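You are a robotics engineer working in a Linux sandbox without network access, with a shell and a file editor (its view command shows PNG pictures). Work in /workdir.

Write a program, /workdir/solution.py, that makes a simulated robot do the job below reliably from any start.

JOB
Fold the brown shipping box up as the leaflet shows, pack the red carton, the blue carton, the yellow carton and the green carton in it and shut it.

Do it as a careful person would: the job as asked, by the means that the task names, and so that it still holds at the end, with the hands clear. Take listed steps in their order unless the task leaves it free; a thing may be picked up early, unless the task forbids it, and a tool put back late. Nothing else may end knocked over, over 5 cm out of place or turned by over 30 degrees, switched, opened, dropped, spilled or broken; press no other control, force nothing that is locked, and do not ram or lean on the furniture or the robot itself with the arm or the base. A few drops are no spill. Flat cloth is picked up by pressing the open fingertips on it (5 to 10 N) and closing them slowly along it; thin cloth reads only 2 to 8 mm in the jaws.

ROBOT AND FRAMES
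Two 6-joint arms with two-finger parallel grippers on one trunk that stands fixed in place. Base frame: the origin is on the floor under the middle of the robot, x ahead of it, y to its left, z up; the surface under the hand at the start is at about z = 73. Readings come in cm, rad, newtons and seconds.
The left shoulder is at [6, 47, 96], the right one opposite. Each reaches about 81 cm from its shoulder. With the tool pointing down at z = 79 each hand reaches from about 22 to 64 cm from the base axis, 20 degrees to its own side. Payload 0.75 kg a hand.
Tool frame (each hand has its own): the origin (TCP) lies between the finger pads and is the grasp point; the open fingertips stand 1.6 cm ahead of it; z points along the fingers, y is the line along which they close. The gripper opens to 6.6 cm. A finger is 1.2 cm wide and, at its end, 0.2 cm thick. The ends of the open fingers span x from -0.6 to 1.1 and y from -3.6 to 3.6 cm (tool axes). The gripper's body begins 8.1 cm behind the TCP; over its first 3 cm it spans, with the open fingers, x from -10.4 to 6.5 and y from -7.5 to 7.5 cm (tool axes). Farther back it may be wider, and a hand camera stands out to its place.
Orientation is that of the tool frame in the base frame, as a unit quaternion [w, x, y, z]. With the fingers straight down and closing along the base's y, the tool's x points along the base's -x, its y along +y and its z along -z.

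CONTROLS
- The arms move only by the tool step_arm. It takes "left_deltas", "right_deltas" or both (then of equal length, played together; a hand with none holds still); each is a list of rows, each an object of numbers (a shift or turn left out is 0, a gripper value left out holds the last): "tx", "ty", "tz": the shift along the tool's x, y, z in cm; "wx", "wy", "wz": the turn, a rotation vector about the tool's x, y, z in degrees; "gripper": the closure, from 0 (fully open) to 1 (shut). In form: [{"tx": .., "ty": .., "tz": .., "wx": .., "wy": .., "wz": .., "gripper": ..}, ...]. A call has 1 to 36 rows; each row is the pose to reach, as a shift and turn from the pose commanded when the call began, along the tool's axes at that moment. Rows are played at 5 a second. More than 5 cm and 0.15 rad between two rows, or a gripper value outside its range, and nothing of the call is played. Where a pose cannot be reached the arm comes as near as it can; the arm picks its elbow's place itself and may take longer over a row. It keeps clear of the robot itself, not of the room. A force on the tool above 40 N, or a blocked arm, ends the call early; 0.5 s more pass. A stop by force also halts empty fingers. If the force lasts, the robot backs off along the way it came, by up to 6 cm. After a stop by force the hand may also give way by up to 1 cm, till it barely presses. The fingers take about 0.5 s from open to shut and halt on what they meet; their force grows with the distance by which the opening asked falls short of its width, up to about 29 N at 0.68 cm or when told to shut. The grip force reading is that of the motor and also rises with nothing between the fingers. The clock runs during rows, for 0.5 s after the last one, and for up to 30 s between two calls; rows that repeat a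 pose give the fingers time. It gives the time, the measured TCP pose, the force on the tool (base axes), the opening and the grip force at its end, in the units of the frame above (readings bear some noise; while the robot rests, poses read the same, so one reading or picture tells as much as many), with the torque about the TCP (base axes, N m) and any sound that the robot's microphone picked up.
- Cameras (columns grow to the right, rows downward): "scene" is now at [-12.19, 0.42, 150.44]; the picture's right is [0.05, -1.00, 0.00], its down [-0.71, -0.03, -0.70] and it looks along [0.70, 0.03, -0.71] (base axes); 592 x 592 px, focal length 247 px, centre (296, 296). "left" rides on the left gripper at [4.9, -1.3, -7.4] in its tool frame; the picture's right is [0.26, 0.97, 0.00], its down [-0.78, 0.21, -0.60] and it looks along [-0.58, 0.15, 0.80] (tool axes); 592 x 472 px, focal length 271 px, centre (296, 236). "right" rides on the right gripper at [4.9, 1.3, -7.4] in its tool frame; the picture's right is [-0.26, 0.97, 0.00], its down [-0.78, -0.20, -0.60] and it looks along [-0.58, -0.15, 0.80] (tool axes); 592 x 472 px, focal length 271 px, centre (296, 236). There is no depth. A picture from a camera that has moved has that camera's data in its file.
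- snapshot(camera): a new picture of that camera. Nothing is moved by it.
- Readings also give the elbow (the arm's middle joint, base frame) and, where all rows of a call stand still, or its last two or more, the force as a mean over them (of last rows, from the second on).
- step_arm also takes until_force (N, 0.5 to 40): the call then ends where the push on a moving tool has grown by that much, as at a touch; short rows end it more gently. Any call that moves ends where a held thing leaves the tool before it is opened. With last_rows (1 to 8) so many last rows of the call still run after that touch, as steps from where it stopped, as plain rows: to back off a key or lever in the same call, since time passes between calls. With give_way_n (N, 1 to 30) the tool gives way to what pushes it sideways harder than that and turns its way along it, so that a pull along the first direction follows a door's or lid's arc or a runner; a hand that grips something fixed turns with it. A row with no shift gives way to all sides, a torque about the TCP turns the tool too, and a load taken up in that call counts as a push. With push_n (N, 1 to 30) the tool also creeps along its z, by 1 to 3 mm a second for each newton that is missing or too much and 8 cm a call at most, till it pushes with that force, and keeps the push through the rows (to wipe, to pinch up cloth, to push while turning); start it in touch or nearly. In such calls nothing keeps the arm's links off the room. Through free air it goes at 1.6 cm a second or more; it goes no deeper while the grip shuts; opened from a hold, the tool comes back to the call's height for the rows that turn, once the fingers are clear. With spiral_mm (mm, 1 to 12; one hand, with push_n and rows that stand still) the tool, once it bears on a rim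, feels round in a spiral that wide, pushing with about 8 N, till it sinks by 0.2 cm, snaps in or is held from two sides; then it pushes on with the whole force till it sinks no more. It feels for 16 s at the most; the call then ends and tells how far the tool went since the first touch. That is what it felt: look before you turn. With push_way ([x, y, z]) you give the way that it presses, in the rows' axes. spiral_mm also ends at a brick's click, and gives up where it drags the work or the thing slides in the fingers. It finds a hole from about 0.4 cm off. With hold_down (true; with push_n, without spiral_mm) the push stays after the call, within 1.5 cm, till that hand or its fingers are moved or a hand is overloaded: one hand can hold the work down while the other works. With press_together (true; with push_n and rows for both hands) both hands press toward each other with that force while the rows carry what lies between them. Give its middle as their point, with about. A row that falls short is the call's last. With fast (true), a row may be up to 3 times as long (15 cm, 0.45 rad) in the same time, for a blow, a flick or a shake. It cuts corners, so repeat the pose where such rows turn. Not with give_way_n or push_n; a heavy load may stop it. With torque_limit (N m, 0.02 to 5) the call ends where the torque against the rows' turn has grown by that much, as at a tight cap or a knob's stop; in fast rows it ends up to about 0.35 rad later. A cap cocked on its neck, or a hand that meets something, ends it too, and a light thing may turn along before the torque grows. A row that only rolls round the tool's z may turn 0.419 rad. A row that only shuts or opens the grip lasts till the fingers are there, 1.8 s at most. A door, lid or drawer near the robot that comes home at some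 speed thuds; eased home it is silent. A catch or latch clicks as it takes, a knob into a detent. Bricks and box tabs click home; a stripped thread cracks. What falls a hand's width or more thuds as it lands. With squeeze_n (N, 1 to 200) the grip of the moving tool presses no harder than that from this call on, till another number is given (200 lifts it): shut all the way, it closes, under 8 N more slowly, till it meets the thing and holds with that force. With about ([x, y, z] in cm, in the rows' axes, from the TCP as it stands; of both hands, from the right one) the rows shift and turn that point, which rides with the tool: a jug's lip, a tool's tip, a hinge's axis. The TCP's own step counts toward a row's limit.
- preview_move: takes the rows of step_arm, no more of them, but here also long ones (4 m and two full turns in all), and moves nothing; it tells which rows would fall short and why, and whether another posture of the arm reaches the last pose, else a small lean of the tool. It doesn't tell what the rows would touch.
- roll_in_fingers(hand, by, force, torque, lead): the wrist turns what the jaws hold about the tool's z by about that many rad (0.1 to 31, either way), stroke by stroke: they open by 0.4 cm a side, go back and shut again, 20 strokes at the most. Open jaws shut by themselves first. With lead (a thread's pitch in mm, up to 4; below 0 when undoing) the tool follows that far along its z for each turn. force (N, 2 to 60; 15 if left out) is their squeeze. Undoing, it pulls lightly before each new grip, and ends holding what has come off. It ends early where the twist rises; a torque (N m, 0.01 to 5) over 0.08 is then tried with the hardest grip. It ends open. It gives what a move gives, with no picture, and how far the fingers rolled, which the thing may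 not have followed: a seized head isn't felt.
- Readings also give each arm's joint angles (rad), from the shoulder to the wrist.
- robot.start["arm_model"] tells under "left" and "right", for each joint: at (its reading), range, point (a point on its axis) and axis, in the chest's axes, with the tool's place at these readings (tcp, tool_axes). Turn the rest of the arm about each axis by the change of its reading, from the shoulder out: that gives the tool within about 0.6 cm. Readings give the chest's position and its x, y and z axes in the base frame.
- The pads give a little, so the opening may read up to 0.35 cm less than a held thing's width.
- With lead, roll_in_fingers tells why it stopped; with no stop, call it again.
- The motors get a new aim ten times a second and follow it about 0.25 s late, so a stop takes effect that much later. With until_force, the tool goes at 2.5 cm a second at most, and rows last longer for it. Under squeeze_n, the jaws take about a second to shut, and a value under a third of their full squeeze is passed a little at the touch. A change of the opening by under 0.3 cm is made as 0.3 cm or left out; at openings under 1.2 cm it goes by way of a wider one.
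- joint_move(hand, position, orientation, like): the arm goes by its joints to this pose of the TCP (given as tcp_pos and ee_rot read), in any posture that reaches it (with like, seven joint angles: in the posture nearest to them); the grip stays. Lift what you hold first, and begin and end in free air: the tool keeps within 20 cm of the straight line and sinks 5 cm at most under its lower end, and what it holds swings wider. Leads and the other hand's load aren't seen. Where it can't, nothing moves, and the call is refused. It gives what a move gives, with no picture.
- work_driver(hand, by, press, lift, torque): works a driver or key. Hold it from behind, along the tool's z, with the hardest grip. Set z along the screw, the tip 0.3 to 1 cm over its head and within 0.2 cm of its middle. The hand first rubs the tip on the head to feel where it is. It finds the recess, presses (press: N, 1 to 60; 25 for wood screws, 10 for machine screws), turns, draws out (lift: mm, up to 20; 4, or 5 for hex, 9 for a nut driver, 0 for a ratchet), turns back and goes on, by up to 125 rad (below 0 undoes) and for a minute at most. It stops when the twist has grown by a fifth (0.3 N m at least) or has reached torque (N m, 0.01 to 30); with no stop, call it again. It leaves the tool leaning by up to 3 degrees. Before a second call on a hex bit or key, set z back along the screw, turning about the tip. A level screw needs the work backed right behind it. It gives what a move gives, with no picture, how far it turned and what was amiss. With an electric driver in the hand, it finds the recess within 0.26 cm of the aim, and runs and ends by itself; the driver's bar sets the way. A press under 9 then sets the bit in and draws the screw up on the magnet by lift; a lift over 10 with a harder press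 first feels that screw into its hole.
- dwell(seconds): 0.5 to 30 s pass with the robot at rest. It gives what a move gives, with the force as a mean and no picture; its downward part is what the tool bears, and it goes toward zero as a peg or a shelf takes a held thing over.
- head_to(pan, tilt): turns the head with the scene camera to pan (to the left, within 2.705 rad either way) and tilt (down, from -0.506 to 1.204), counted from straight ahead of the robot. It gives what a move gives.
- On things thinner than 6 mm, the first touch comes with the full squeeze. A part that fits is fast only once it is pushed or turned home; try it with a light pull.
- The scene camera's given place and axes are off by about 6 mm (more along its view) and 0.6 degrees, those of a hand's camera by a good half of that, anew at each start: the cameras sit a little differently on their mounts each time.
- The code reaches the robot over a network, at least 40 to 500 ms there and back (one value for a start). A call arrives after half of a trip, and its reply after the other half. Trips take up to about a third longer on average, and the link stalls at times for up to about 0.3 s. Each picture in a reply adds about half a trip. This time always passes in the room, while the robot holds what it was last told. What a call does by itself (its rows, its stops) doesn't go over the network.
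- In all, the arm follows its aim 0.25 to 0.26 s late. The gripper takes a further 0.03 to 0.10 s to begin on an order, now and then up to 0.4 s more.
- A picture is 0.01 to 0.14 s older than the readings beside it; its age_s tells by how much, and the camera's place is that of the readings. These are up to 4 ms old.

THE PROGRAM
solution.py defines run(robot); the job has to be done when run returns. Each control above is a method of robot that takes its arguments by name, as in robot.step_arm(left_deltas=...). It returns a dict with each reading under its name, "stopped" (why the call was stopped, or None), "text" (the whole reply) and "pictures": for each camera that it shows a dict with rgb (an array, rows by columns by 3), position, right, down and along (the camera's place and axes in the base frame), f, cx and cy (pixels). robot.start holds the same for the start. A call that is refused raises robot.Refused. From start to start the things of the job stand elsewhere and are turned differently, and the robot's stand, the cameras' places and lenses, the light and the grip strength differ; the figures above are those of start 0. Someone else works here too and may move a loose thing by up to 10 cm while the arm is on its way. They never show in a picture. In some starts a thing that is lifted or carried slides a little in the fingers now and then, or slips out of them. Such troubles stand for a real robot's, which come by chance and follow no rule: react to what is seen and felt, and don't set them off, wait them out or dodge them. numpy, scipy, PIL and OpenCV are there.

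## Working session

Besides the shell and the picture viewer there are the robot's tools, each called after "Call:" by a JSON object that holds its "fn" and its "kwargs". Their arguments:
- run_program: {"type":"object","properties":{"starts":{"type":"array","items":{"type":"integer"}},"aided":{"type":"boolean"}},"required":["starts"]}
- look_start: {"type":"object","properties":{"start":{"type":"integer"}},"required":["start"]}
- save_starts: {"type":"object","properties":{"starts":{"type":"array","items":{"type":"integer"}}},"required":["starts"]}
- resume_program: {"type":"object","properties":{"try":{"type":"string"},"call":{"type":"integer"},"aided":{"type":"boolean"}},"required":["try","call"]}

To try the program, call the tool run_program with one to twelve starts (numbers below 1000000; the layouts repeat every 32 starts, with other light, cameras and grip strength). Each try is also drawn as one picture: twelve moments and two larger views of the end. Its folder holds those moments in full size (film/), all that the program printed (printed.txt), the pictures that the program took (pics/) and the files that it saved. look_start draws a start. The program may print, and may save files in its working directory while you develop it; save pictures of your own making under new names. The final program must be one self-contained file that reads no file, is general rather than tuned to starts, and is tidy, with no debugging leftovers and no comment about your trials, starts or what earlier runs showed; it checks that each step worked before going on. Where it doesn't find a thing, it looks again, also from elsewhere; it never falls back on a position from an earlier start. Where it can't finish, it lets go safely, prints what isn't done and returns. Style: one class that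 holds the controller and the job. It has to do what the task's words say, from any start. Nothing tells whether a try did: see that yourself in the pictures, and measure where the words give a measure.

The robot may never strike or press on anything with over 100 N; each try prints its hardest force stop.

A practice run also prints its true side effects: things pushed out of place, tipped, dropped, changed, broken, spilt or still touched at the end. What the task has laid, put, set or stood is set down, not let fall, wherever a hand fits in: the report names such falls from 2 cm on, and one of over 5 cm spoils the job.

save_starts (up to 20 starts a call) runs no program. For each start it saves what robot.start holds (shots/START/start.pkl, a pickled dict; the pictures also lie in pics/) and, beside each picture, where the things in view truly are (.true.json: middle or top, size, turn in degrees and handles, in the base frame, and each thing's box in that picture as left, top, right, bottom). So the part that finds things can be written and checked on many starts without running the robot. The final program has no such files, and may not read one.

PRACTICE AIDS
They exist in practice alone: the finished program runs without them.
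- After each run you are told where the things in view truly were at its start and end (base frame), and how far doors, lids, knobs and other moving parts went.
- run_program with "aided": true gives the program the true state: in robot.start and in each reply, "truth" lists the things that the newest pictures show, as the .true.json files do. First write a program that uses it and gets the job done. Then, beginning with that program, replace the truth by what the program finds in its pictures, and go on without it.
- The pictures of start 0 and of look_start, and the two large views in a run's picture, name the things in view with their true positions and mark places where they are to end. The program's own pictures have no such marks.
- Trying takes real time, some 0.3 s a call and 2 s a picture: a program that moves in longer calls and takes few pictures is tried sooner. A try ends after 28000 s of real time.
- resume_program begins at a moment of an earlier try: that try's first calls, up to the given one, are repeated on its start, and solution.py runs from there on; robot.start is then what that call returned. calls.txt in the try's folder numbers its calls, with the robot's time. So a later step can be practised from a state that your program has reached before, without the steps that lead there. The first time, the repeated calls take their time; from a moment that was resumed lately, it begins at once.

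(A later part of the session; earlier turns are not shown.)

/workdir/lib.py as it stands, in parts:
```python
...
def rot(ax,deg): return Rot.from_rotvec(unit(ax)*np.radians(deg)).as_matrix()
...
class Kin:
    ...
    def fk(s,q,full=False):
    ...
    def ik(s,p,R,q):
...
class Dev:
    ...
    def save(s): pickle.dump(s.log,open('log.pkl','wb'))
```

Call:
{"fn": "run_program", "kwargs": {"starts": [0,1,12], "aided": true}}

```text
start 0: the program ran to its end; ended at 259 s after 174 calls; force stops 0; side effects: none; picture: runs/005_start0/film.png
truly, at the start (base frame, cm): brown shipping box middle [43.1, 3.1, 73.1], turned 161.0 degrees; red carton middle [51.0, 33.5, 74.2], turned -124.0 degrees; brown shipping box inside top [43.1, 3.0, 73.3], turned 161.0 degrees; blue carton middle [40.9, 43.4, 74.2], turned 110.0 degrees; yellow carton middle [37.6, -35.3, 73.9], turned 110.0 degrees; green carton middle [61.9, -40.6, 74.1], turned -74.0 degrees; brown shipping box lid middle [36.3, -16.4, 73.1], turned to 0.0 degrees (shut 90.0, open 0.0); brown shipping box back wall middle [39.6, -6.9, 73.1], turned to -0.0 degrees (shut 90.0, open 0.0); brown shipping box left lid wing middle [46.6, -20.3, 73.1], turned to 0.0 degrees (shut 90.0, open 0.0); brown shipping box right front ear middle [35.3, 17.2, 73.1], turned to -0.0 degrees (shut 90.0, open 0.0); brown shipping box lid flap middle [33.1, -25.4, 73.1], turned to 0.0 degrees (shut 90.0, open 0.0); brown shipping box left back ear middle [51.0, -10.8, 73.1], turned to 0.0 degrees (shut 90.0, open 0.0); brown shipping box right lid wing middle [25.8, -13.0, 73.1], turned to 0.0 degrees (shut 90.0, open 0.0); brown shipping box wall top middle [47.5, 15.7, 73.1], turned to -0.0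 degrees (shut 90.0, open 0.0); brown shipping box front wall middle [46.6, 13.1, 73.1], turned to -0.0 degrees (shut 90.0, open 0.0); brown shipping box inner wall middle [48.4, 18.2, 73.1], turned to -0.0 degrees (shut 90.0, open 0.0)
truly, at the end (base frame, cm): brown shipping box middle [43.1, 3.1, 73.1], turned 161.0 degrees; red carton middle [51.0, 33.5, 74.2], turned -124.0 degrees; brown shipping box inside top [43.1, 3.0, 73.3], turned 161.0 degrees; blue carton middle [40.9, 43.4, 74.2], turned 110.0 degrees; yellow carton middle [37.6, -35.3, 73.9], turned 110.0 degrees; green carton middle [61.9, -40.6, 74.1], turned -74.0 degrees; brown shipping box lid flap middle [33.1, -25.4, 73.1], turned to 0.0 degrees (shut 90.0, open 0.0); brown shipping box right front ear middle [35.3, 17.2, 73.1], turned to -0.0 degrees (shut 90.0, open 0.0); brown shipping box lid middle [36.3, -16.4, 73.1], turned to 0.0 degrees (shut 90.0, open 0.0); brown shipping box right lid wing middle [25.8, -13.0, 73.1], turned to 0.0 degrees (shut 90.0, open 0.0); brown shipping box left lid wing middle [46.6, -20.3, 73.1], turned to 0.0 degrees (shut 90.0, open 0.0); brown shipping box inner wall middle [48.4, 18.2, 73.1], turned to -0.0 degrees (shut 90.0, open 0.0); brown shipping box wall top middle [47.5, 15.7, 73.1], turned to -0.0 degrees (shut 90.0, open 0.0); brown shipping box right side middle [31.7, 7.1, 73.1], turned to 0.0 degrees (shut 90.0, open 0.0); brown shipping box front wall middle [46.6, 13.1, 73.1], turned to -0.0 degrees (shut 90.0, open 0.0); brown shipping box back wall middle [39.6, -6.9, 73.1], turned to -0.0 degrees (shut 90.0, open 0.0)
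truly, parts that move: brown shipping box lid turns from 90 (shut) to 0 (open) degrees: 0 at the start, 0 to 0 on the way, 0 at the end; brown shipping box back wall turns from 90 (shut) to 0 (open) degrees: -0 at the start, -0 to -0 on the way, -0 at the end; brown shipping box left lid wing turns from 90 (shut) to 0 (open) degrees: 0 at the start, 0 to 0 on the way, 0 at the end; brown shipping box right front ear turns from 90 (shut) to 0 (open) degrees: -0 at the start, -0 to -0 on the way, -0 at the end; brown shipping box lid flap turns from 90 (shut) to 0 (open) degrees: 0 at the start, 0 to 0 on the way, 0 at the end; brown shipping box left back ear turns from 90 (shut) to 0 (open) degrees: 0 at the start, 0 to 0 on the way, 0 at the end; brown shipping box right lid wing turns from 90 (shut) to 0 (open) degrees: 0 at the start, 0 to 0 on the way, 0 at the end; brown shipping box wall top turns from 90 (shut) to 0 (open) degrees: -0 at the start, -0 to -0 on the way, -0 at the end
0.0, 'lid': 0.0, 'left back ear': 0.0, 'left lid wing': 0.0, 'right back ear': 0.0, 'right lid wing': 0.0, 'left side': 0.0, 'lid flap': 0.0, 'right side': 0.0, 'front wall': -0.0}
#146 snap right  ([43.1, 3.1, 73.1], 161.0, 0) {'lid': 0.0, 'left lid wing': 0.0, 'back wall': -0.0, 'lid flap': 0.0, 'left back ear': 0.0, 'right lid wing': 0.0, 'right back ear': 0.0, 'left side': 0.0, 'right side': 0.0, 'front wall': -0.0}
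#148 snap right  ([43.1, 3.1, 73.1], 161.0, 0) {'back wall': -0.0, 'left back ear': 0.0, 'left side': 0.0, 'lid': 0.0, 'right back ear': 0.0, 'right side': 0.0, 'left lid wing': 0.0, 'front wall': -0.0, 'right lid wing': 0.0, 'left front ear': -0.0}
#153 snap right  ([43.1, 3.1, 73.1], 161.0, 0) {'back wall': -0.0, 'right side': 0.0, 'right back ear': 0.0, 'front wall': -0.0, 'left side': 0.0, 'right front ear': -0.0, 'left back ear': 0.0, 'wall top': -0.0, 'lid': 0.0, 'right lid wing': 0.0}
#155 snap right  ([43.1, 3.1, 73.1], 161.0, 0) {'lid': 0.0, 'back wall': -0.0, 'left lid wing': 0.0, 'lid flap': 0.0, 'right lid wing': 0.0, 'left back ear': 0.0, 'right back ear': 0.0, 'left side': 0.0, 'right side': 0.0, 'front wall': -0.0}
#160 snap right  ([43.1, 3.1, 73.1], 161.0, 0) {'back wall': -0.0, 'left back ear': 0.0, 'left side': 0.0, 'lid': 0.0, 'right back ear': 0.0, 'right side': 0.0, 'front wall': -0.0, 'left lid wing': 0.0, 'right lid wing': 0.0, 'wall top': -0.0}
#162 snap right  ([43.1, 3.1, 73.1], 161.0, 0) {'back wall': -0.0, 'lid': 0.0, 'right back ear': 0.0, 'right lid wing': 0.0, 'right side': 0.0, 'left back ear': 0.0, 'left lid wing': 0.0, 'lid flap': 0.0, 'left side': 0.0, 'front wall': -0.0}
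#167 snap right  ([43.1, 3.1, 73.1], 161.0, 0) {'back wall': -0.0, 'right back ear': 0.0, 'lid': 0.0, 'left back ear': 0.0, 'right lid wing': 0.0, 'right side': 0.0, 'left lid wing': 0.0, 'left side': 0.0, 'lid flap': 0.0, 'front wall': -0.0}
#169 snap right  ([43.1, 3.1, 73.1], 161.0, 0) {'back wall': -0.0, 'right side': 0.0, 'right back ear': 0.0, 'front wall': -0.0, 'left side': 0.0, 'left back ear': 0.0, 'lid': 0.0, 'wall top': -0.0, 'right front ear': -0.0, 'right lid wing': 0.0}
#173 t=258.1 right tip [ 25.36 -37.68 100.09] lag [0.36 0.32 0.09] rot [ 0.34 -0.34  0.69] F [4.0, 2.4, 0.3] w 6.59
#174 snap scene  ([43.1, 3.1, 73.1], 161.0, 0) {'lid flap': 0.0, 'right front ear': -0.0, 'lid': 0.0, 'right lid wing': 0.0, 'left lid wing': 0.0, 'inner wall': -0.0, 'wall top': -0.0, 'right side': 0.0, 'front wall': -0.0, 'back wall': -0.0}

start 1: the program ran to its end; ended at 244 s after 174 calls; force stops 0; side effects: none; picture: runs/005_start1/film.png
truly, at the start (base frame, cm): brown shipping box middle [34.8, 9.0, 73.1], turned -175.0 degrees; red carton middle [23.3, 41.7, 74.2], turned -160.0 degrees; brown shipping box inside top [34.8, 8.8, 73.3], turned -175.0 degrees; blue carton middle [35.0, 41.2, 74.2], turned 138.0 degrees; yellow carton middle [32.0, -32.4, 73.9], turned -172.0 degrees; green carton middle [53.6, -36.3, 74.1], turned 92.0 degrees; brown shipping box back wall middle [35.7, -1.5, 73.1], turned to -0.0 degrees (shut 90.0, open 0.0); brown shipping box lid middle [36.5, -11.5, 73.1], turned to 0.0 degrees (shut 90.0, open 0.0); brown shipping box right lid wing middle [25.5, -12.8, 73.1], turned to 0.0 degrees (shut 90.0, open 0.0); brown shipping box right back ear middle [23.7, -2.5, 73.1], turned to 0.0 degrees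 (shut 90.0, open 0.0); brown shipping box left lid wing middle [47.5, -10.9, 73.1], turned to 0.0 degrees (shut 90.0, open 0.0); brown shipping box left back ear middle [47.7, -0.5, 73.1], turned to 0.0 degrees (shut 90.0, open 0.0); brown shipping box lid flap middle [37.3, -21.1, 73.1], turned to 0.0 degrees (shut 90.0, open 0.0); brown shipping box right side middle [22.8, 8.0, 73.1], turned to 0.0 degrees (shut 90.0, open 0.0); brown shipping box left side middle [46.8, 10.0, 73.1], turned to 0.0 degrees (shut 90.0, open 0.0); brown shipping box inner wall middle [33.4, 25.0, 73.1], turned to 0.0 degrees (shut 90.0, open 0.0)
truly, at the end (base frame, cm): brown shipping box middle [34.8, 9.0, 73.1], turned -175.0 degrees; red carton middle [23.3, 41.7, 74.2], turned -160.0 degrees; brown shipping box inside top [34.8, 8.8, 73.3], turned -175.0 degrees; blue carton middle [35.0, 41.2, 74.2], turned 138.0 degrees; yellow carton middle [32.0, -32.4, 73.9], turned -172.0 degrees; green carton middle [53.6, -36.3, 74.1], turned 92.0 degrees; brown shipping box inner wall middle [33.4, 25.0, 73.1], turned to 0.0 degrees (shut 90.0, open 0.0); brown shipping box wall top middle [33.7, 22.3, 73.1], turned to -0.0 degrees (shut 90.0, open 0.0); brown shipping box right front ear middle [21.9, 18.7, 73.1], turned to -0.0 degrees (shut 90.0, open 0.0); brown shipping box front wall middle [33.9, 19.6, 73.1], turned to -0.0 degrees (shut 90.0, open 0.0); brown shipping box lid flap middle [37.3, -21.1, 73.1], turned to 0.0 degrees (shut 90.0, open 0.0); brown shipping box right lid wing middle [25.5, -12.8, 73.1], turned to 0.0 degrees (shut 90.0, open 0.0); brown shipping box left front ear middle [45.9, 20.7, 73.1], turned to -0.0 degrees (shut 90.0, open 0.0); brown shipping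 box lid middle [36.5, -11.5, 73.1], turned to 0.0 degrees (shut 90.0, open 0.0); brown shipping box right side middle [22.8, 8.0, 73.1], turned to 0.0 degrees (shut 90.0, open 0.0)
truly, parts that move: brown shipping box back wall turns from 90 (shut) to 0 (open) degrees: -0 at the start, -0 to -0 on the way, -0 at the end; brown shipping box lid turns from 90 (shut) to 0 (open) degrees: 0 at the start, 0 to 0 on the way, 0 at the end; brown shipping box right lid wing turns from 90 (shut) to 0 (open) degrees: 0 at the start, 0 to 0 on the way, 0 at the end; brown shipping box right back ear turns from 90 (shut) to 0 (open) degrees: 0 at the start, 0 to 0 on the way, 0 at the end; brown shipping box left lid wing turns from 90 (shut) to 0 (open) degrees: 0 at the start, 0 to 0 on the way, 0 at the end; brown shipping box left back ear turns from 90 (shut) to 0 (open) degrees: 0 at the start, 0 to 0 on the way, 0 at the end; brown shipping box lid flap turns from 90 (shut) to 0 (open) degrees: 0 at the start, 0 to 0 on the way, 0 at the end; brown shipping box right side turns from 90 (shut) to 0 (open) degrees: 0 at the start, 0 to 0 on the way, 0 at the end
0) {'back wall': -0.0, 'right back ear': 0.0, 'lid': 0.0, 'right lid wing': 0.0, 'right side': 0.0, 'left back ear': 0.0, 'left lid wing': 0.0, 'lid flap': 0.0, 'left side': 0.0, 'front wall': -0.0}
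#146 snap right  ([34.8, 9.0, 73.1], -175.0, 0) {'lid flap': 0.0, 'right lid wing': 0.0, 'lid': 0.0, 'right back ear': 0.0, 'back wall': -0.0, 'left lid wing': 0.0, 'left back ear': 0.0, 'right side': 0.0, 'inner wall': 0.0, 'wall top': -0.0}
#148 snap right  ([34.8, 9.0, 73.1], -175.0, 0) {'right back ear': 0.0, 'right lid wing': 0.0, 'back wall': -0.0, 'right side': 0.0, 'lid': 0.0, 'lid flap': 0.0, 'right front ear': -0.0, 'left back ear': 0.0, 'left lid wing': 0.0, 'front wall': -0.0}
#153 snap right  ([34.8, 9.0, 73.1], -175.0, 0) {'lid': 0.0, 'back wall': -0.0, 'left lid wing': 0.0, 'left back ear': 0.0, 'lid flap': 0.0, 'right lid wing': 0.0, 'right back ear': 0.0, 'left side': 0.0, 'right side': 0.0, 'front wall': -0.0}
#155 snap right  ([34.8, 9.0, 73.1], -175.0, 0) {'right lid wing': 0.0, 'lid': 0.0, 'right back ear': 0.0, 'lid flap': 0.0, 'back wall': -0.0, 'right side': 0.0, 'left lid wing': 0.0, 'left back ear': 0.0, 'inner wall': 0.0, 'wall top': -0.0}
#160 snap right  ([34.8, 9.0, 73.1], -175.0, 0) {'lid flap': 0.0, 'lid': 0.0, 'right lid wing': 0.0, 'left lid wing': 0.0, 'back wall': -0.0, 'right back ear': 0.0, 'left back ear': 0.0, 'right side': 0.0, 'left side': 0.0, 'inner wall': 0.0}
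#162 snap right  ([34.8, 9.0, 73.1], -175.0, 0) {'right lid wing': 0.0, 'right back ear': 0.0, 'lid': 0.0, 'back wall': -0.0, 'right side': 0.0, 'lid flap': 0.0, 'left lid wing': 0.0, 'left back ear': 0.0, 'right front ear': -0.0, 'left side': 0.0}
#167 snap right  ([34.8, 9.0, 73.1], -175.0, 0) {'lid': 0.0, 'right lid wing': 0.0, 'lid flap': 0.0, 'back wall': -0.0, 'right back ear': 0.0, 'left lid wing': 0.0, 'left back ear': 0.0, 'right side': 0.0, 'left side': 0.0, 'inner wall': 0.0}
#169 snap right  ([34.8, 9.0, 73.1], -175.0, 0) {'right lid wing': 0.0, 'lid flap': 0.0, 'lid': 0.0, 'right back ear': 0.0, 'back wall': -0.0, 'left lid wing': 0.0, 'left back ear': 0.0, 'right side': 0.0, 'inner wall': 0.0, 'wall top': -0.0}
#173 t=243.4 right tip [ 24.88 -37.86  99.52] lag [-0.12  0.14 -0.48] rot [0.69 0.57 0.46] F [0.4, 0.6, -3.3] w 6.6
#174 snap scene  ([34.8, 9.0, 73.1], -175.0, 0) {'inner wall': 0.0, 'wall top': -0.0, 'right front ear': -0.0, 'lid flap': 0.0, 'front wall': -0.0, 'right lid wing': 0.0, 'left front ear': -0.0, 'lid': 0.0, 'right side': 0.0}

start 12: the program ran to its end; ended at 218 s after 174 calls; force stops 0; side effects: none; picture: runs/005_start12/film.png
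truly, at the start (base frame, cm): brown shipping box middle [43.4, 12.7, 73.1], turned -15.0 degrees; red carton middle [31.5, 41.8, 74.2], turned -56.0 degrees; brown shipping box inside top [43.5, 12.9, 73.3], turned -15.0 degrees; blue carton middle [53.4, 49.7, 74.2], turned 154.0 degrees; yellow carton middle [32.7, -24.8, 73.9], turned 22.0 degrees; green carton middle [47.5, -12.8, 74.1], turned 48.0 degrees; brown shipping box inner wall middle [39.4, -2.8, 73.1], turned to 0.0 degrees (shut 90.0, open 0.0); brown shipping box wall top middle [40.1, -0.2, 73.1], turned to -0.0 degrees (shut 90.0, open 0.0); brown shipping box left lid wing middle [38.0, 35.8, 73.1], turned to 0.0 degrees (shut 90.0, open 0.0); brown shipping box front wall middle [40.7, 2.5, 73.1], turned to -0.0 degrees (shut 90.0, open 0.0); brown shipping box left front ear middle [29.0, 5.4, 73.1], turned to -0.0 degrees (shut 90.0, open 0.0); brown shipping box lid middle [48.6, 32.7, 73.1], turned to 0.0 degrees (shut 90.0, open 0.0); brown shipping box left back ear middle [34.4, 25.9, 73.1], turned to 0.0 degrees (shut 90.0, open 0.0); brown shipping box lid flap middle [51.1, 41.9, 73.1], turned to 0.0 degrees (shut 90.0, open 0.0); brown shipping box back wall middle [46.1, 22.9, 73.1], turned to -0.0 degrees (shut 90.0, open 0.0); brown shipping box right front ear middle [52.4, -0.7, 73.1], turned to -0.0 degrees (shut 90.0, open 0.0)
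truly, at the end (base frame, cm): brown shipping box middle [43.4, 12.7, 73.1], turned -15.0 degrees; red carton middle [31.5, 41.8, 74.2], turned -56.0 degrees; brown shipping box inside top [43.5, 12.9, 73.3], turned -15.0 degrees; blue carton middle [53.4, 49.7, 74.2], turned 154.0 degrees; yellow carton middle [32.7, -24.8, 73.9], turned 22.0 degrees; green carton middle [47.5, -12.8, 74.1], turned 48.0 degrees; brown shipping box left lid wing middle [38.0, 35.8, 73.1], turned to 0.0 degrees (shut 90.0, open 0.0); brown shipping box left back ear middle [34.4, 25.9, 73.1], turned to 0.0 degrees (shut 90.0, open 0.0); brown shipping box left side middle [31.7, 15.8, 73.1], turned to 0.0 degrees (shut 90.0, open 0.0); brown shipping box lid middle [48.6, 32.7, 73.1], turned to 0.0 degrees (shut 90.0, open 0.0); brown shipping box back wall middle [46.1, 22.9, 73.1], turned to -0.0 degrees (shut 90.0, open 0.0); brown shipping box lid flap middle [51.1, 41.9, 73.1], turned to 0.0 degrees (shut 90.0, open 0.0); brown shipping box left front ear middle [29.0, 5.4, 73.1], turned to -0.0 degrees (shut 90.0, open 0.0)
truly, parts that move: brown shipping box inner wall turns from 90 (shut) to 0 (open) degrees: 0 at the start, 0 to 0 on the way, 0 at the end; brown shipping box wall top turns from 90 (shut) to 0 (open) degrees: -0 at the start, -0 to -0 on the way, -0 at the end; brown shipping box left lid wing turns from 90 (shut) to 0 (open) degrees: 0 at the start, 0 to 0 on the way, 0 at the end; brown shipping box front wall turns from 90 (shut) to 0 (open) degrees: -0 at the start, -0 to -0 on the way, -0 at the end; brown shipping box left front ear turns from 90 (shut) to 0 (open) degrees: -0 at the start, -0 to -0 on the way, -0 at the end; brown shipping box lid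 turns from 90 (shut) to 0 (open) degrees: 0 at the start, 0 to 0 on the way, 0 at the end; brown shipping box left back ear turns from 90 (shut) to 0 (open) degrees: 0 at the start, 0 to 0 on the way, 0 at the end; brown shipping box lid flap turns from 90 (shut) to 0 (open) degrees: 0 at the start, 0 to 0 on the way, 0 at the end
0.0, 'right front ear': -0.0, 'right side': 0.0, 'left front ear': -0.0, 'left side': 0.0, 'back wall': -0.0, 'right back ear': 0.0, 'left back ear': 0.0}
#146 snap right  ([43.4, 12.7, 73.1], -15.0, 0) {'left front ear': -0.0, 'inner wall': 0.0, 'wall top': -0.0, 'front wall': -0.0, 'left side': 0.0, 'right front ear': -0.0, 'right side': 0.0, 'left back ear': 0.0, 'back wall': -0.0, 'left lid wing': 0.0}
#148 snap right  ([43.4, 12.7, 73.1], -15.0, 0) {'left front ear': -0.0, 'wall top': -0.0, 'inner wall': 0.0, 'front wall': -0.0, 'left side': 0.0, 'right front ear': -0.0, 'right side': 0.0, 'left back ear': 0.0, 'back wall': -0.0, 'left lid wing': 0.0}
#153 snap right  ([43.4, 12.7, 73.1], -15.0, 0) {'front wall': -0.0, 'wall top': -0.0, 'right side': 0.0, 'left side': 0.0, 'inner wall': 0.0, 'back wall': -0.0, 'right front ear': -0.0, 'left front ear': -0.0, 'right back ear': 0.0, 'left back ear': 0.0}
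#155 snap right  ([43.4, 12.7, 73.1], -15.0, 0) {'left side': 0.0, 'left front ear': -0.0, 'front wall': -0.0, 'wall top': -0.0, 'inner wall': 0.0, 'left back ear': 0.0, 'back wall': -0.0, 'right side': 0.0, 'right front ear': -0.0, 'right back ear': 0.0}
#160 snap right  ([43.4, 12.7, 73.1], -15.0, 0) {'left side': 0.0, 'left front ear': -0.0, 'front wall': -0.0, 'wall top': -0.0, 'left back ear': 0.0, 'inner wall': 0.0, 'back wall': -0.0, 'right side': 0.0, 'right front ear': -0.0, 'left lid wing': 0.0}
#162 snap right  ([43.4, 12.7, 73.1], -15.0, 0) {'front wall': -0.0, 'left side': 0.0, 'wall top': -0.0, 'left front ear': -0.0, 'back wall': -0.0, 'inner wall': 0.0, 'right side': 0.0, 'left back ear': 0.0, 'right front ear': -0.0, 'right back ear': 0.0}
#167 snap right  ([43.4, 12.7, 73.1], -15.0, 0) {'left front ear': -0.0, 'left side': 0.0, 'front wall': -0.0, 'wall top': -0.0, 'inner wall': 0.0, 'left back ear': 0.0, 'back wall': -0.0, 'right front ear': -0.0, 'right side': 0.0, 'right back ear': 0.0}
#169 snap right  ([43.4, 12.7, 73.1], -15.0, 0) {'inner wall': 0.0, 'left front ear': -0.0, 'wall top': -0.0, 'front wall': -0.0, 'left side': 0.0, 'right front ear': -0.0, 'right side': 0.0, 'left lid wing': 0.0, 'left back ear': 0.0, 'back wall': -0.0}
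#173 t=218.0 right tip [ 25.16 -37.71  99.9 ] lag [ 0.16  0.29 -0.1 ] rot [ 0.92  0.23 -0.11] F [3.2, 2.5, 1.2] w 6.6
#174 snap scene  ([43.4, 12.7, 73.1], -15.0, 0) {'left lid wing': 0.0, 'left back ear': 0.0, 'left side': 0.0, 'lid': 0.0, 'back wall': -0.0, 'lid flap': 0.0, 'left front ear': -0.0}
```

```bash
cd /workdir; pip list 2>/dev/null | head -30; python3 -c "import matplotlib" ; cat > t2.py <<'E'
from lib import *
for s in (0,1,12):
    M,rec=pickle.load(open(f'runs/005_start{s}/rec.pkl','rb'))
    for h in H:
        K=Kin(M[h],np.array([0,0,96.]))
        E=[];S=[];Q=[];G=[]
        pq=None
        for hh,c,q0,r in rec:
            if hh!=h: continue
            q=np.array(r[h+'_joint angles']); qc,e=K.ik(c[0],c[1],q)
            p,R,A,P=K.fk(q,True)
            if pq is not None:
                E.append((q-qc)[K.J]); S.append((qc-pq)[K.J]); Q.append(q[K.J]); G.append(np.cross(A,p-P)[:,2])
            pq=qc
        E=np.array(E);S=np.array(S);G=np.array(G)
        print(s,h)
        for j in range(6):
            m=abs(S[:,j])>.04
            A=np.c_[np.ones(m.sum()),np.sign(S[m,j]),G[m,j]/50]
            x=np.linalg.lstsq(A,E[m,j],rcond=None)[0]
            print('  j',j,m.sum(),(x*1000).round(1),'res',(1000*np.std(E[m,j]-A@x)).round(1), ' small:',(1000*np.std(E[~m,j])).round(1))
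        if s==0 and h=='left':
            for e,ss in list(zip(E,S))[:22]: print((e*1000).round(0),(ss*1000).round(0))
E
python3 t2.py
```

```text
0 left
  j 0 22 [-0.5 -2.9  0. ] res 1.6  small: 2.7
  j 1 26 [-34.1 -22.5 -43. ] res 4.3  small: 15.6
  j 2 36 [ 0.5 -8.5  5.4] res 6.3  small: 8.3
  j 3 21 [ -0.   -2.  -20.4] res 5.0  small: 3.2
  j 4 25 [ 1.9 -4.  -1.9] res 5.2  small: 4.6
  j 5 23 [   1.2   -3.8 2131.6] res 3.3  small: 4.3
[ 2. 37. -8.  4. -1.  6.] [ -401.  -152.    86.  -109.   200. -2880.]
[ -2.  38. -14.   2.   7.  -3.] [ 11. -42.  75.   0. -34.  10.]
[ 2. -7. 12.  2. -5.  4.] [ -8.  42. -73.  -0.  31.  -7.]
[  3.  35. -10.   2.   6.   5.] [ -4. -46.  90.   0. -43.  -5.]
[-2. 23. -3. -4. -1. -3.] [ 344.  -61.  269.  -23. -208.  922.]
[  1.  23. -14.   8.   0.  -7.] [  -0.  -19.  332. -693.   42.  170.]
[ 1.  2.  4.  5.  6. -1.] [-17.  19. -21.  -7.  -6. -12.]
[-3. 14.  1.  1.  1. -2.] [  3. -11.  -8.   6.  17. -11.]
[ -6.  14. -13.   4.   7. -11.] [  5.  -1.  20.  -3. -13.  16.]
[ -2.  29. -11.  -6.   9.   2.] [  71. -284.  149.  490. -573.  954.]
[ 2. 24.  9.  8. -6.  3.] [ -485.  -143.    18.   197.   334. -2045.]
[ 2. 22. -7.  4.  3.  1.] [-14. -56.  88.   2. -32. -15.]
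[-3. 12. -5.  5.  4. -5.] [ 21.   8.  15.  -4. -23.  23.]
[ 3. 13.  1.  4. -2.  3.] [-8. -2. -4.  1.  5. -8.]
[ -4. -15.  15.  -5.  -4.  -5.] [  119.   751. -1268.   407.   706.   528.]
[ -5.  35. -11.   2.  -1.  -6.] [ 141. -209.  369. -368. -204.  932.]
[-3. -4.  2. -2.  3. -1.] [  1.  38. -56.  -0.  19.   2.]
[  3.   4. -14.  -2.   9.   6.] [ -8.  -9.  24.   0. -15.  -9.]
[ -2.  14. -19.  -2.  11.   2.] [  5.  -8.  21.   0. -14.   5.]
[  4.  20.   5.   4. -15.  -1.] [-520. -269.  608.  527.  135. -999.]
[ -1. -17.   1.   7.   3.   2.] [ 419.  120.   18. -237. -783. -190.]
[ 3. -3. -4. -2.  1.  3.] [-51. -12.  42.  21. -15. -71.]
0 right
  j 0 19 [ 1.2 -2.7  0. ] res 1.5  small: 3.1
  j 1 22 [ -7.1 -19.7 -18.3] res 9.0  small: 16.5
  j 2 35 [-4.3 -9.7  5.4] res 10.8  small: 9.3
  j 3 22 [-1.4 -4.1 -2.6] res 5.4  small: 4.3
  j 4 26 [  5.2  -3.2 -13. ] res 7.5  small: 7.2
  j 5 25 [   0.    -5.1 2347.7] res 5.6  small: 5.0
1 left
  j 0 18 [-0.8 -2.5  0. ] res 1.9  small: 3.1
  j 1 21 [-18.7 -21.3 -33.1] res 4.6  small: 18.8
  j 2 37 [ 3.1 -8.  12.3] res 10.4  small: 8.8
  j 3 21 [-5.1 -4.4 -1.6] res 3.1  small: 3.4
  j 4 25 [ 4.6 -5.1  0.2] res 6.4  small: 7.9
  j 5 25 [     1.3     -4.9 -15563.7] res 2.7  small: 4.0
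1 right
  j 0 20 [-0.5 -2.6  0. ] res 1.9  small: 3.5
  j 1 24 [-26.7 -19.8 -36.3] res 8.4  small: 17.2
  j 2 37 [-2.8 -7.4 -1.4] res 7.2  small: 9.3
  j 3 23 [-0.4 -3.  20.1] res 6.3  small: 5.4
  j 4 23 [ 0.4 -3.1 16.7] res 6.1  small: 7.3
  j 5 24 [    0.8    -3.8 -9432.6] res 4.9  small: 4.9
12 left
  j 0 20 [-0.5 -3.3  0. ] res 1.5  small: 3.1
  j 1 26 [-18.2 -19.5 -31.4] res 3.0  small: 14.9
  j 2 34 [ 1.7 -7.7  7.9] res 4.6  small: 6.5
  j 3 20 [ -4.3  -0.6 -16.6] res 5.2  small: 5.4
  j 4 26 [  3.8  -3.2 -13.6] res 3.5  small: 3.9
  j 5 22 [    4.6    -5.5 47505. ] res 3.8  small: 5.4
12 right
  j 0 18 [-0.5 -2.7  0. ] res 0.9  small: 3.4
  j 1 22 [-36.  -22.5 -41.8] res 4.1  small: 16.7
  j 2 38 [ 7.4 -7.4 20.1] res 8.5  small: 10.2
  j 3 22 [ -1.4  -4.7 -19.8] res 6.7  small: 3.9
  j 4 28 [  0.8  -3.  -34.9] res 6.8  small: 6.1
  j 5 22 [     1.2     -5.9 -21533.8] res 4.0  small: 4.2Traceback (most recent call last):
  File "<string>", line 1, in <module>
    import matplotlib
ModuleNotFoundError: No module named 'matplotlib'
```

```bash
cd /workdir; cat > vis0.py <<'E'
from lib import *
import cv2
from scipy.ndimage import map_coordinates
HALF=[(0,-18.1),(9.3,-18.1),(9.3,-13.65),(13,-13.65),(14.3,-12.3),(14.3,-7.8),(14.5,-7.8),(14.5,7.8),(14.25,7.8),(14.25,12),(13,13.2),(9.6,13.2),(11.5,15),(12.9,18),(12.9,26.5),(9.2,28.25),(8.9,28.25),(8,32.2),(0,32.2)]
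def outline(half):
    P=np.array(half+[(-x,y) for x,y in half[::-1]],float)
    pts=[];nrm=[]
    for a,b in zip(P,np.roll(P,-1,0)):
        L=np.linalg.norm(b-a)
        if L<.6: continue
        t=(b-a)/L
        for u in np.arange(.25,L-.2,.4): pts.append(a+t*u); nrm.append([t[1],-t[0]])
    return np.c_[pts,np.full(len(pts),.3)],np.c_[nrm,np.zeros(len(pts))]
def proj(P,C,R,pic):
    Q=(P-C)@R
    return np.c_[Q[:,0]/Q[:,2]*pic['f']+pic['cx']-.5,Q[:,1]/Q[:,2]*pic['f']+pic['cy']-.5],Q[:,2]
def card(rgb):
    f=cv2.GaussianBlur(rgb.astype(np.float32),(0,0),.8)
    s=f.sum(2)+30
    return (f[...,0]-f[...,1])/s,s
def fit(pic,C,R,pts,nrm,ranges=(45,35,25,15,10,6,4,3,3)):
    c,s=card(pic['rgb']); h,w=c.shape
    for rg in ranges:
        u,z=proj(pts,C,R,pic); u2,_=proj(pts+.01*np.cross(Z,nrm),C,R,pic); u3,_=proj(pts+.01*nrm,C,R,pic)
        t=u2-u; t/=np.linalg.norm(t,axis=1)[:,None]; n=np.c_[t[:,1],-t[:,0]]; n*=np.sign(((u3-u)*n).sum(1))[:,None]
        ok=(z>2)&(u[:,0]>3)&(u[:,0]<w-4)&(u[:,1]>3)&(u[:,1]<h-4)
        k=np.arange(-rg-4,rg+4.01,.5)
        S=u[ok,None]+k[None,:,None]*n[ok,None]
        cs=map_coordinates(c,[S[...,1],S[...,0]],order=1,mode='nearest'); ss=map_coordinates(s,[S[...,1],S[...,0]],order=1,mode='nearest')
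        g=cs[:,6:-10]-cs[:,10:-6]
        good=(cs[:,:-16]>.035)&(cs[:,16:]<-.015)&(ss[:,16:]>130)
        g=g*good
        i=g.argmax(1); m=g.max(1)>.02; ar=np.arange(len(i)); ii=np.clip(i,1,g.shape[1]-2)
        g0=cs[:,6:-10]-cs[:,10:-6]
        a,b,cc=g0[ar,ii-1],g0[ar,ii],g0[ar,ii+1]
        dd=k[8:-8][ii]+.5*np.clip(.5*(a-cc)/np.minimum(a-2*b+cc,-1e-6),-1,1)
        P=pts[ok][m]; N=n[ok][m]; tg=(u[ok]+dd[:,None]*n[ok])[m]
        if len(P)<10: return C,R,0,9
        for it in range(5):
            def res(x):
                return ((proj(P,C+x[:3],Rot.from_rotvec(x[3:]).as_matrix()@R,pic)[0]-tg)*N).sum(1)
            r=res(np.zeros(6)); J=np.array([(res(e*1e-5)-r)/1e-5 for e in np.eye(6)]).T
            wt=1/(1+(r/max(.6,rg/5))**2)
            x=-np.linalg.solve(J.T@(J*wt[:,None])+np.diag([1,1,1,200,200,200])*rg**2/4,J.T@(r*wt))
            C=C+x[:3]; R=Rot.from_rotvec(x[3:]).as_matrix()@R
    return C,R,int((abs(r)<1.5).sum()),np.median(abs(r))
def campose(pic,c,B):
    R=np.column_stack([pic['right'],pic['down'],pic['along']]); U,_,V=np.linalg.svd(R)
    return B.T@(pic['position']-c),B.T@U@V
def rect(pic,C,R,k=30):
    xs=np.arange(-16,16,1/k); ys=np.arange(-20,34,1/k); gx,gy=np.meshgrid(xs,ys,indexing='ij')
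    P=np.c_[gx.ravel(),gy.ravel(),np.full(gx.size,.3)]
    u,z=proj(P,C,R,pic); u[z<1]=-99
    u=u.reshape(*gx.shape,2).astype(np.float32)
    return cv2.remap(pic['rgb'],u[...,0],u[...,1],cv2.INTER_LINEAR),z.reshape(gx.shape)
E
cat > t3.py <<'E'
from vis0 import *
from PIL import Image
pts,nrm=outline(HALF)
out=[];acc=0;ws=0
for s,c,yaw in((0,[43.1,3.1,73],160.7),(1,[34.8,9,73],-175.3),(12,[43.4,12.7,73],-14.8)):
    L=pickle.load(open(f'runs/005_start{s}/log.pkl','rb')); B=rot(Z,yaw); c=np.array(c)
    for l in L:
        if l['cam']=='scene': continue
        C0,R0=campose(l['pic'],c,B); C,R,n,e=fit(l['pic'],C0,R0,pts,nrm)
        out.append((s,l['cam'],l['r'],c+B@C,B@R,c+B@C0,B@R0,n,e))
        if n>80 and e<.8:
            im,z=rect(l['pic'],C,R); m=cv2.erode((im.astype(int).sum(2)>170).astype(np.uint8),np.ones((15,15)))
            w=m/np.maximum(z,10)**4; acc=acc+im*w[...,None]; ws=ws+w
    print(s,[(o[-2],round(o[-1],1)) for o in out[-48:]].__repr__().replace('np.float64','')[:700])
im=(acc/np.maximum(ws,1e-12)[...,None]).astype(np.uint8).copy()
cv2.imwrite('pics/mosaic.png',im[...,::-1])
for p in pts: cv2.circle(im,(int((p[1]+20)*30),int((p[0]+16)*30)),1,(255,0,255),-1)
Image.fromarray(im).save('pics/a.png'); pickle.dump(out,open('pnp.pkl','wb'))
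E
time python3 t3.py
```

```text
0 [(137, (0.3)), (139, (0.5)), (111, (0.5)), (111, (0.1)), (162, (0.2)), (203, (0.3)), (100, (0.7)), (103, (0.2)), (186, (0.3)), (97, (0.4)), (94, (0.5)), (26, (0.1)), (119, (0.3)), (45, (0.2)), (214, (0.3)), (149, (0.1)), (127, (0.2)), (159, (0.3)), (96, (0.5)), (86, (0.2)), (103, (0.3)), (193, (0.4)), (180, (0.3)), (185, (0.4)), (83, (0.5)), (94, (0.4)), (63, (0.2)), (80, (0.6)), (121, (0.2)), (203, (0.2)), (86, (0.2)), (94, (0.5)), (63, (0.3)), (106, (0.2)), (72, (0.3)), (102, (0.4)), (127, (0.4)), (158, (0.2)), (149, (0.3)), (83, (0.3)), (85, (0.2)), (132, (0.6)), (86, (0.7)), (75, (0.3)), (103, (0.3)), (154, (0.3)), (157, (0.3)), (143, (0.3))]
1 [(73, (0.1)), (84, (0.7)), (77, (0.2)), (164, (0.2)), (114, (0.4)), (132, (0.2)), (134, (0.3)), (148, (0.6)), (67, (0.2)), (152, (0.3)), (139, (0.2)), (99, (0.3)), (170, (0.3)), (107, (0.2)), (133, (0.6)), (125, (0.4)), (81, (0.2)), (114, (0.2)), (120, (0.1)), (110, (0.5)), (94, (0.3)), (153, (0.4)), (62, (0.2)), (114, (0.1)), (58, (0.3)), (55, (0.3)), (75, (0.3)), (87, (0.4)), (102, (0.6)), (105, (0.3)), (90, (0.5)), (72, (0.4)), (44, (0.4)), (79, (0.3)), (72, (0.4)), (42, (0.4)), (48, (0.1)), (98, (0.3)), (81, (0.5)), (72, (0.4)), (82, (0.5)), (119, (0.3)), (50, (0.3)), (63, (0.5)), (28, (0.2)), (49, (0.5)), (0, 9), (80, (0.4))]
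12 [(122, (0.4)), (95, (0.4)), (164, (0.7)), (108, (0.2)), (116, (0.5)), (99, (0.7)), (112, (0.3)), (67, (0.4)), (97, (0.6)), (124, (0.4)), (59, (0.2)), (141, (0.4)), (97, (0.5)), (97, (0.3)), (85, (0.4)), (154, (0.3)), (108, (0.6)), (119, (0.3)), (163, (0.4)), (56, (0.2)), (143, (0.5)), (126, (0.3)), (168, (0.4)), (105, (0.5)), (124, (0.4)), (170, (0.4)), (69, (0.3)), (163, (0.5)), (126, (0.3)), (129, (0.6)), (37, (0.5)), (58, (0.4)), (174, (0.6)), (112, (0.5)), (190, (0.6)), (181, (0.4)), (184, (0.8)), (44, (0.4)), (182, (0.6)), (107, (0.5)), (131, (0.5)), (159, (0.4)), (66, (0.4)), (92, (0.3)), (95, (0.2)), (82, (0.2)), (44, (0.1)), (131, (0.3))]
real	1m1.317s
user	0m52.400s
sys	0m4.528s
```

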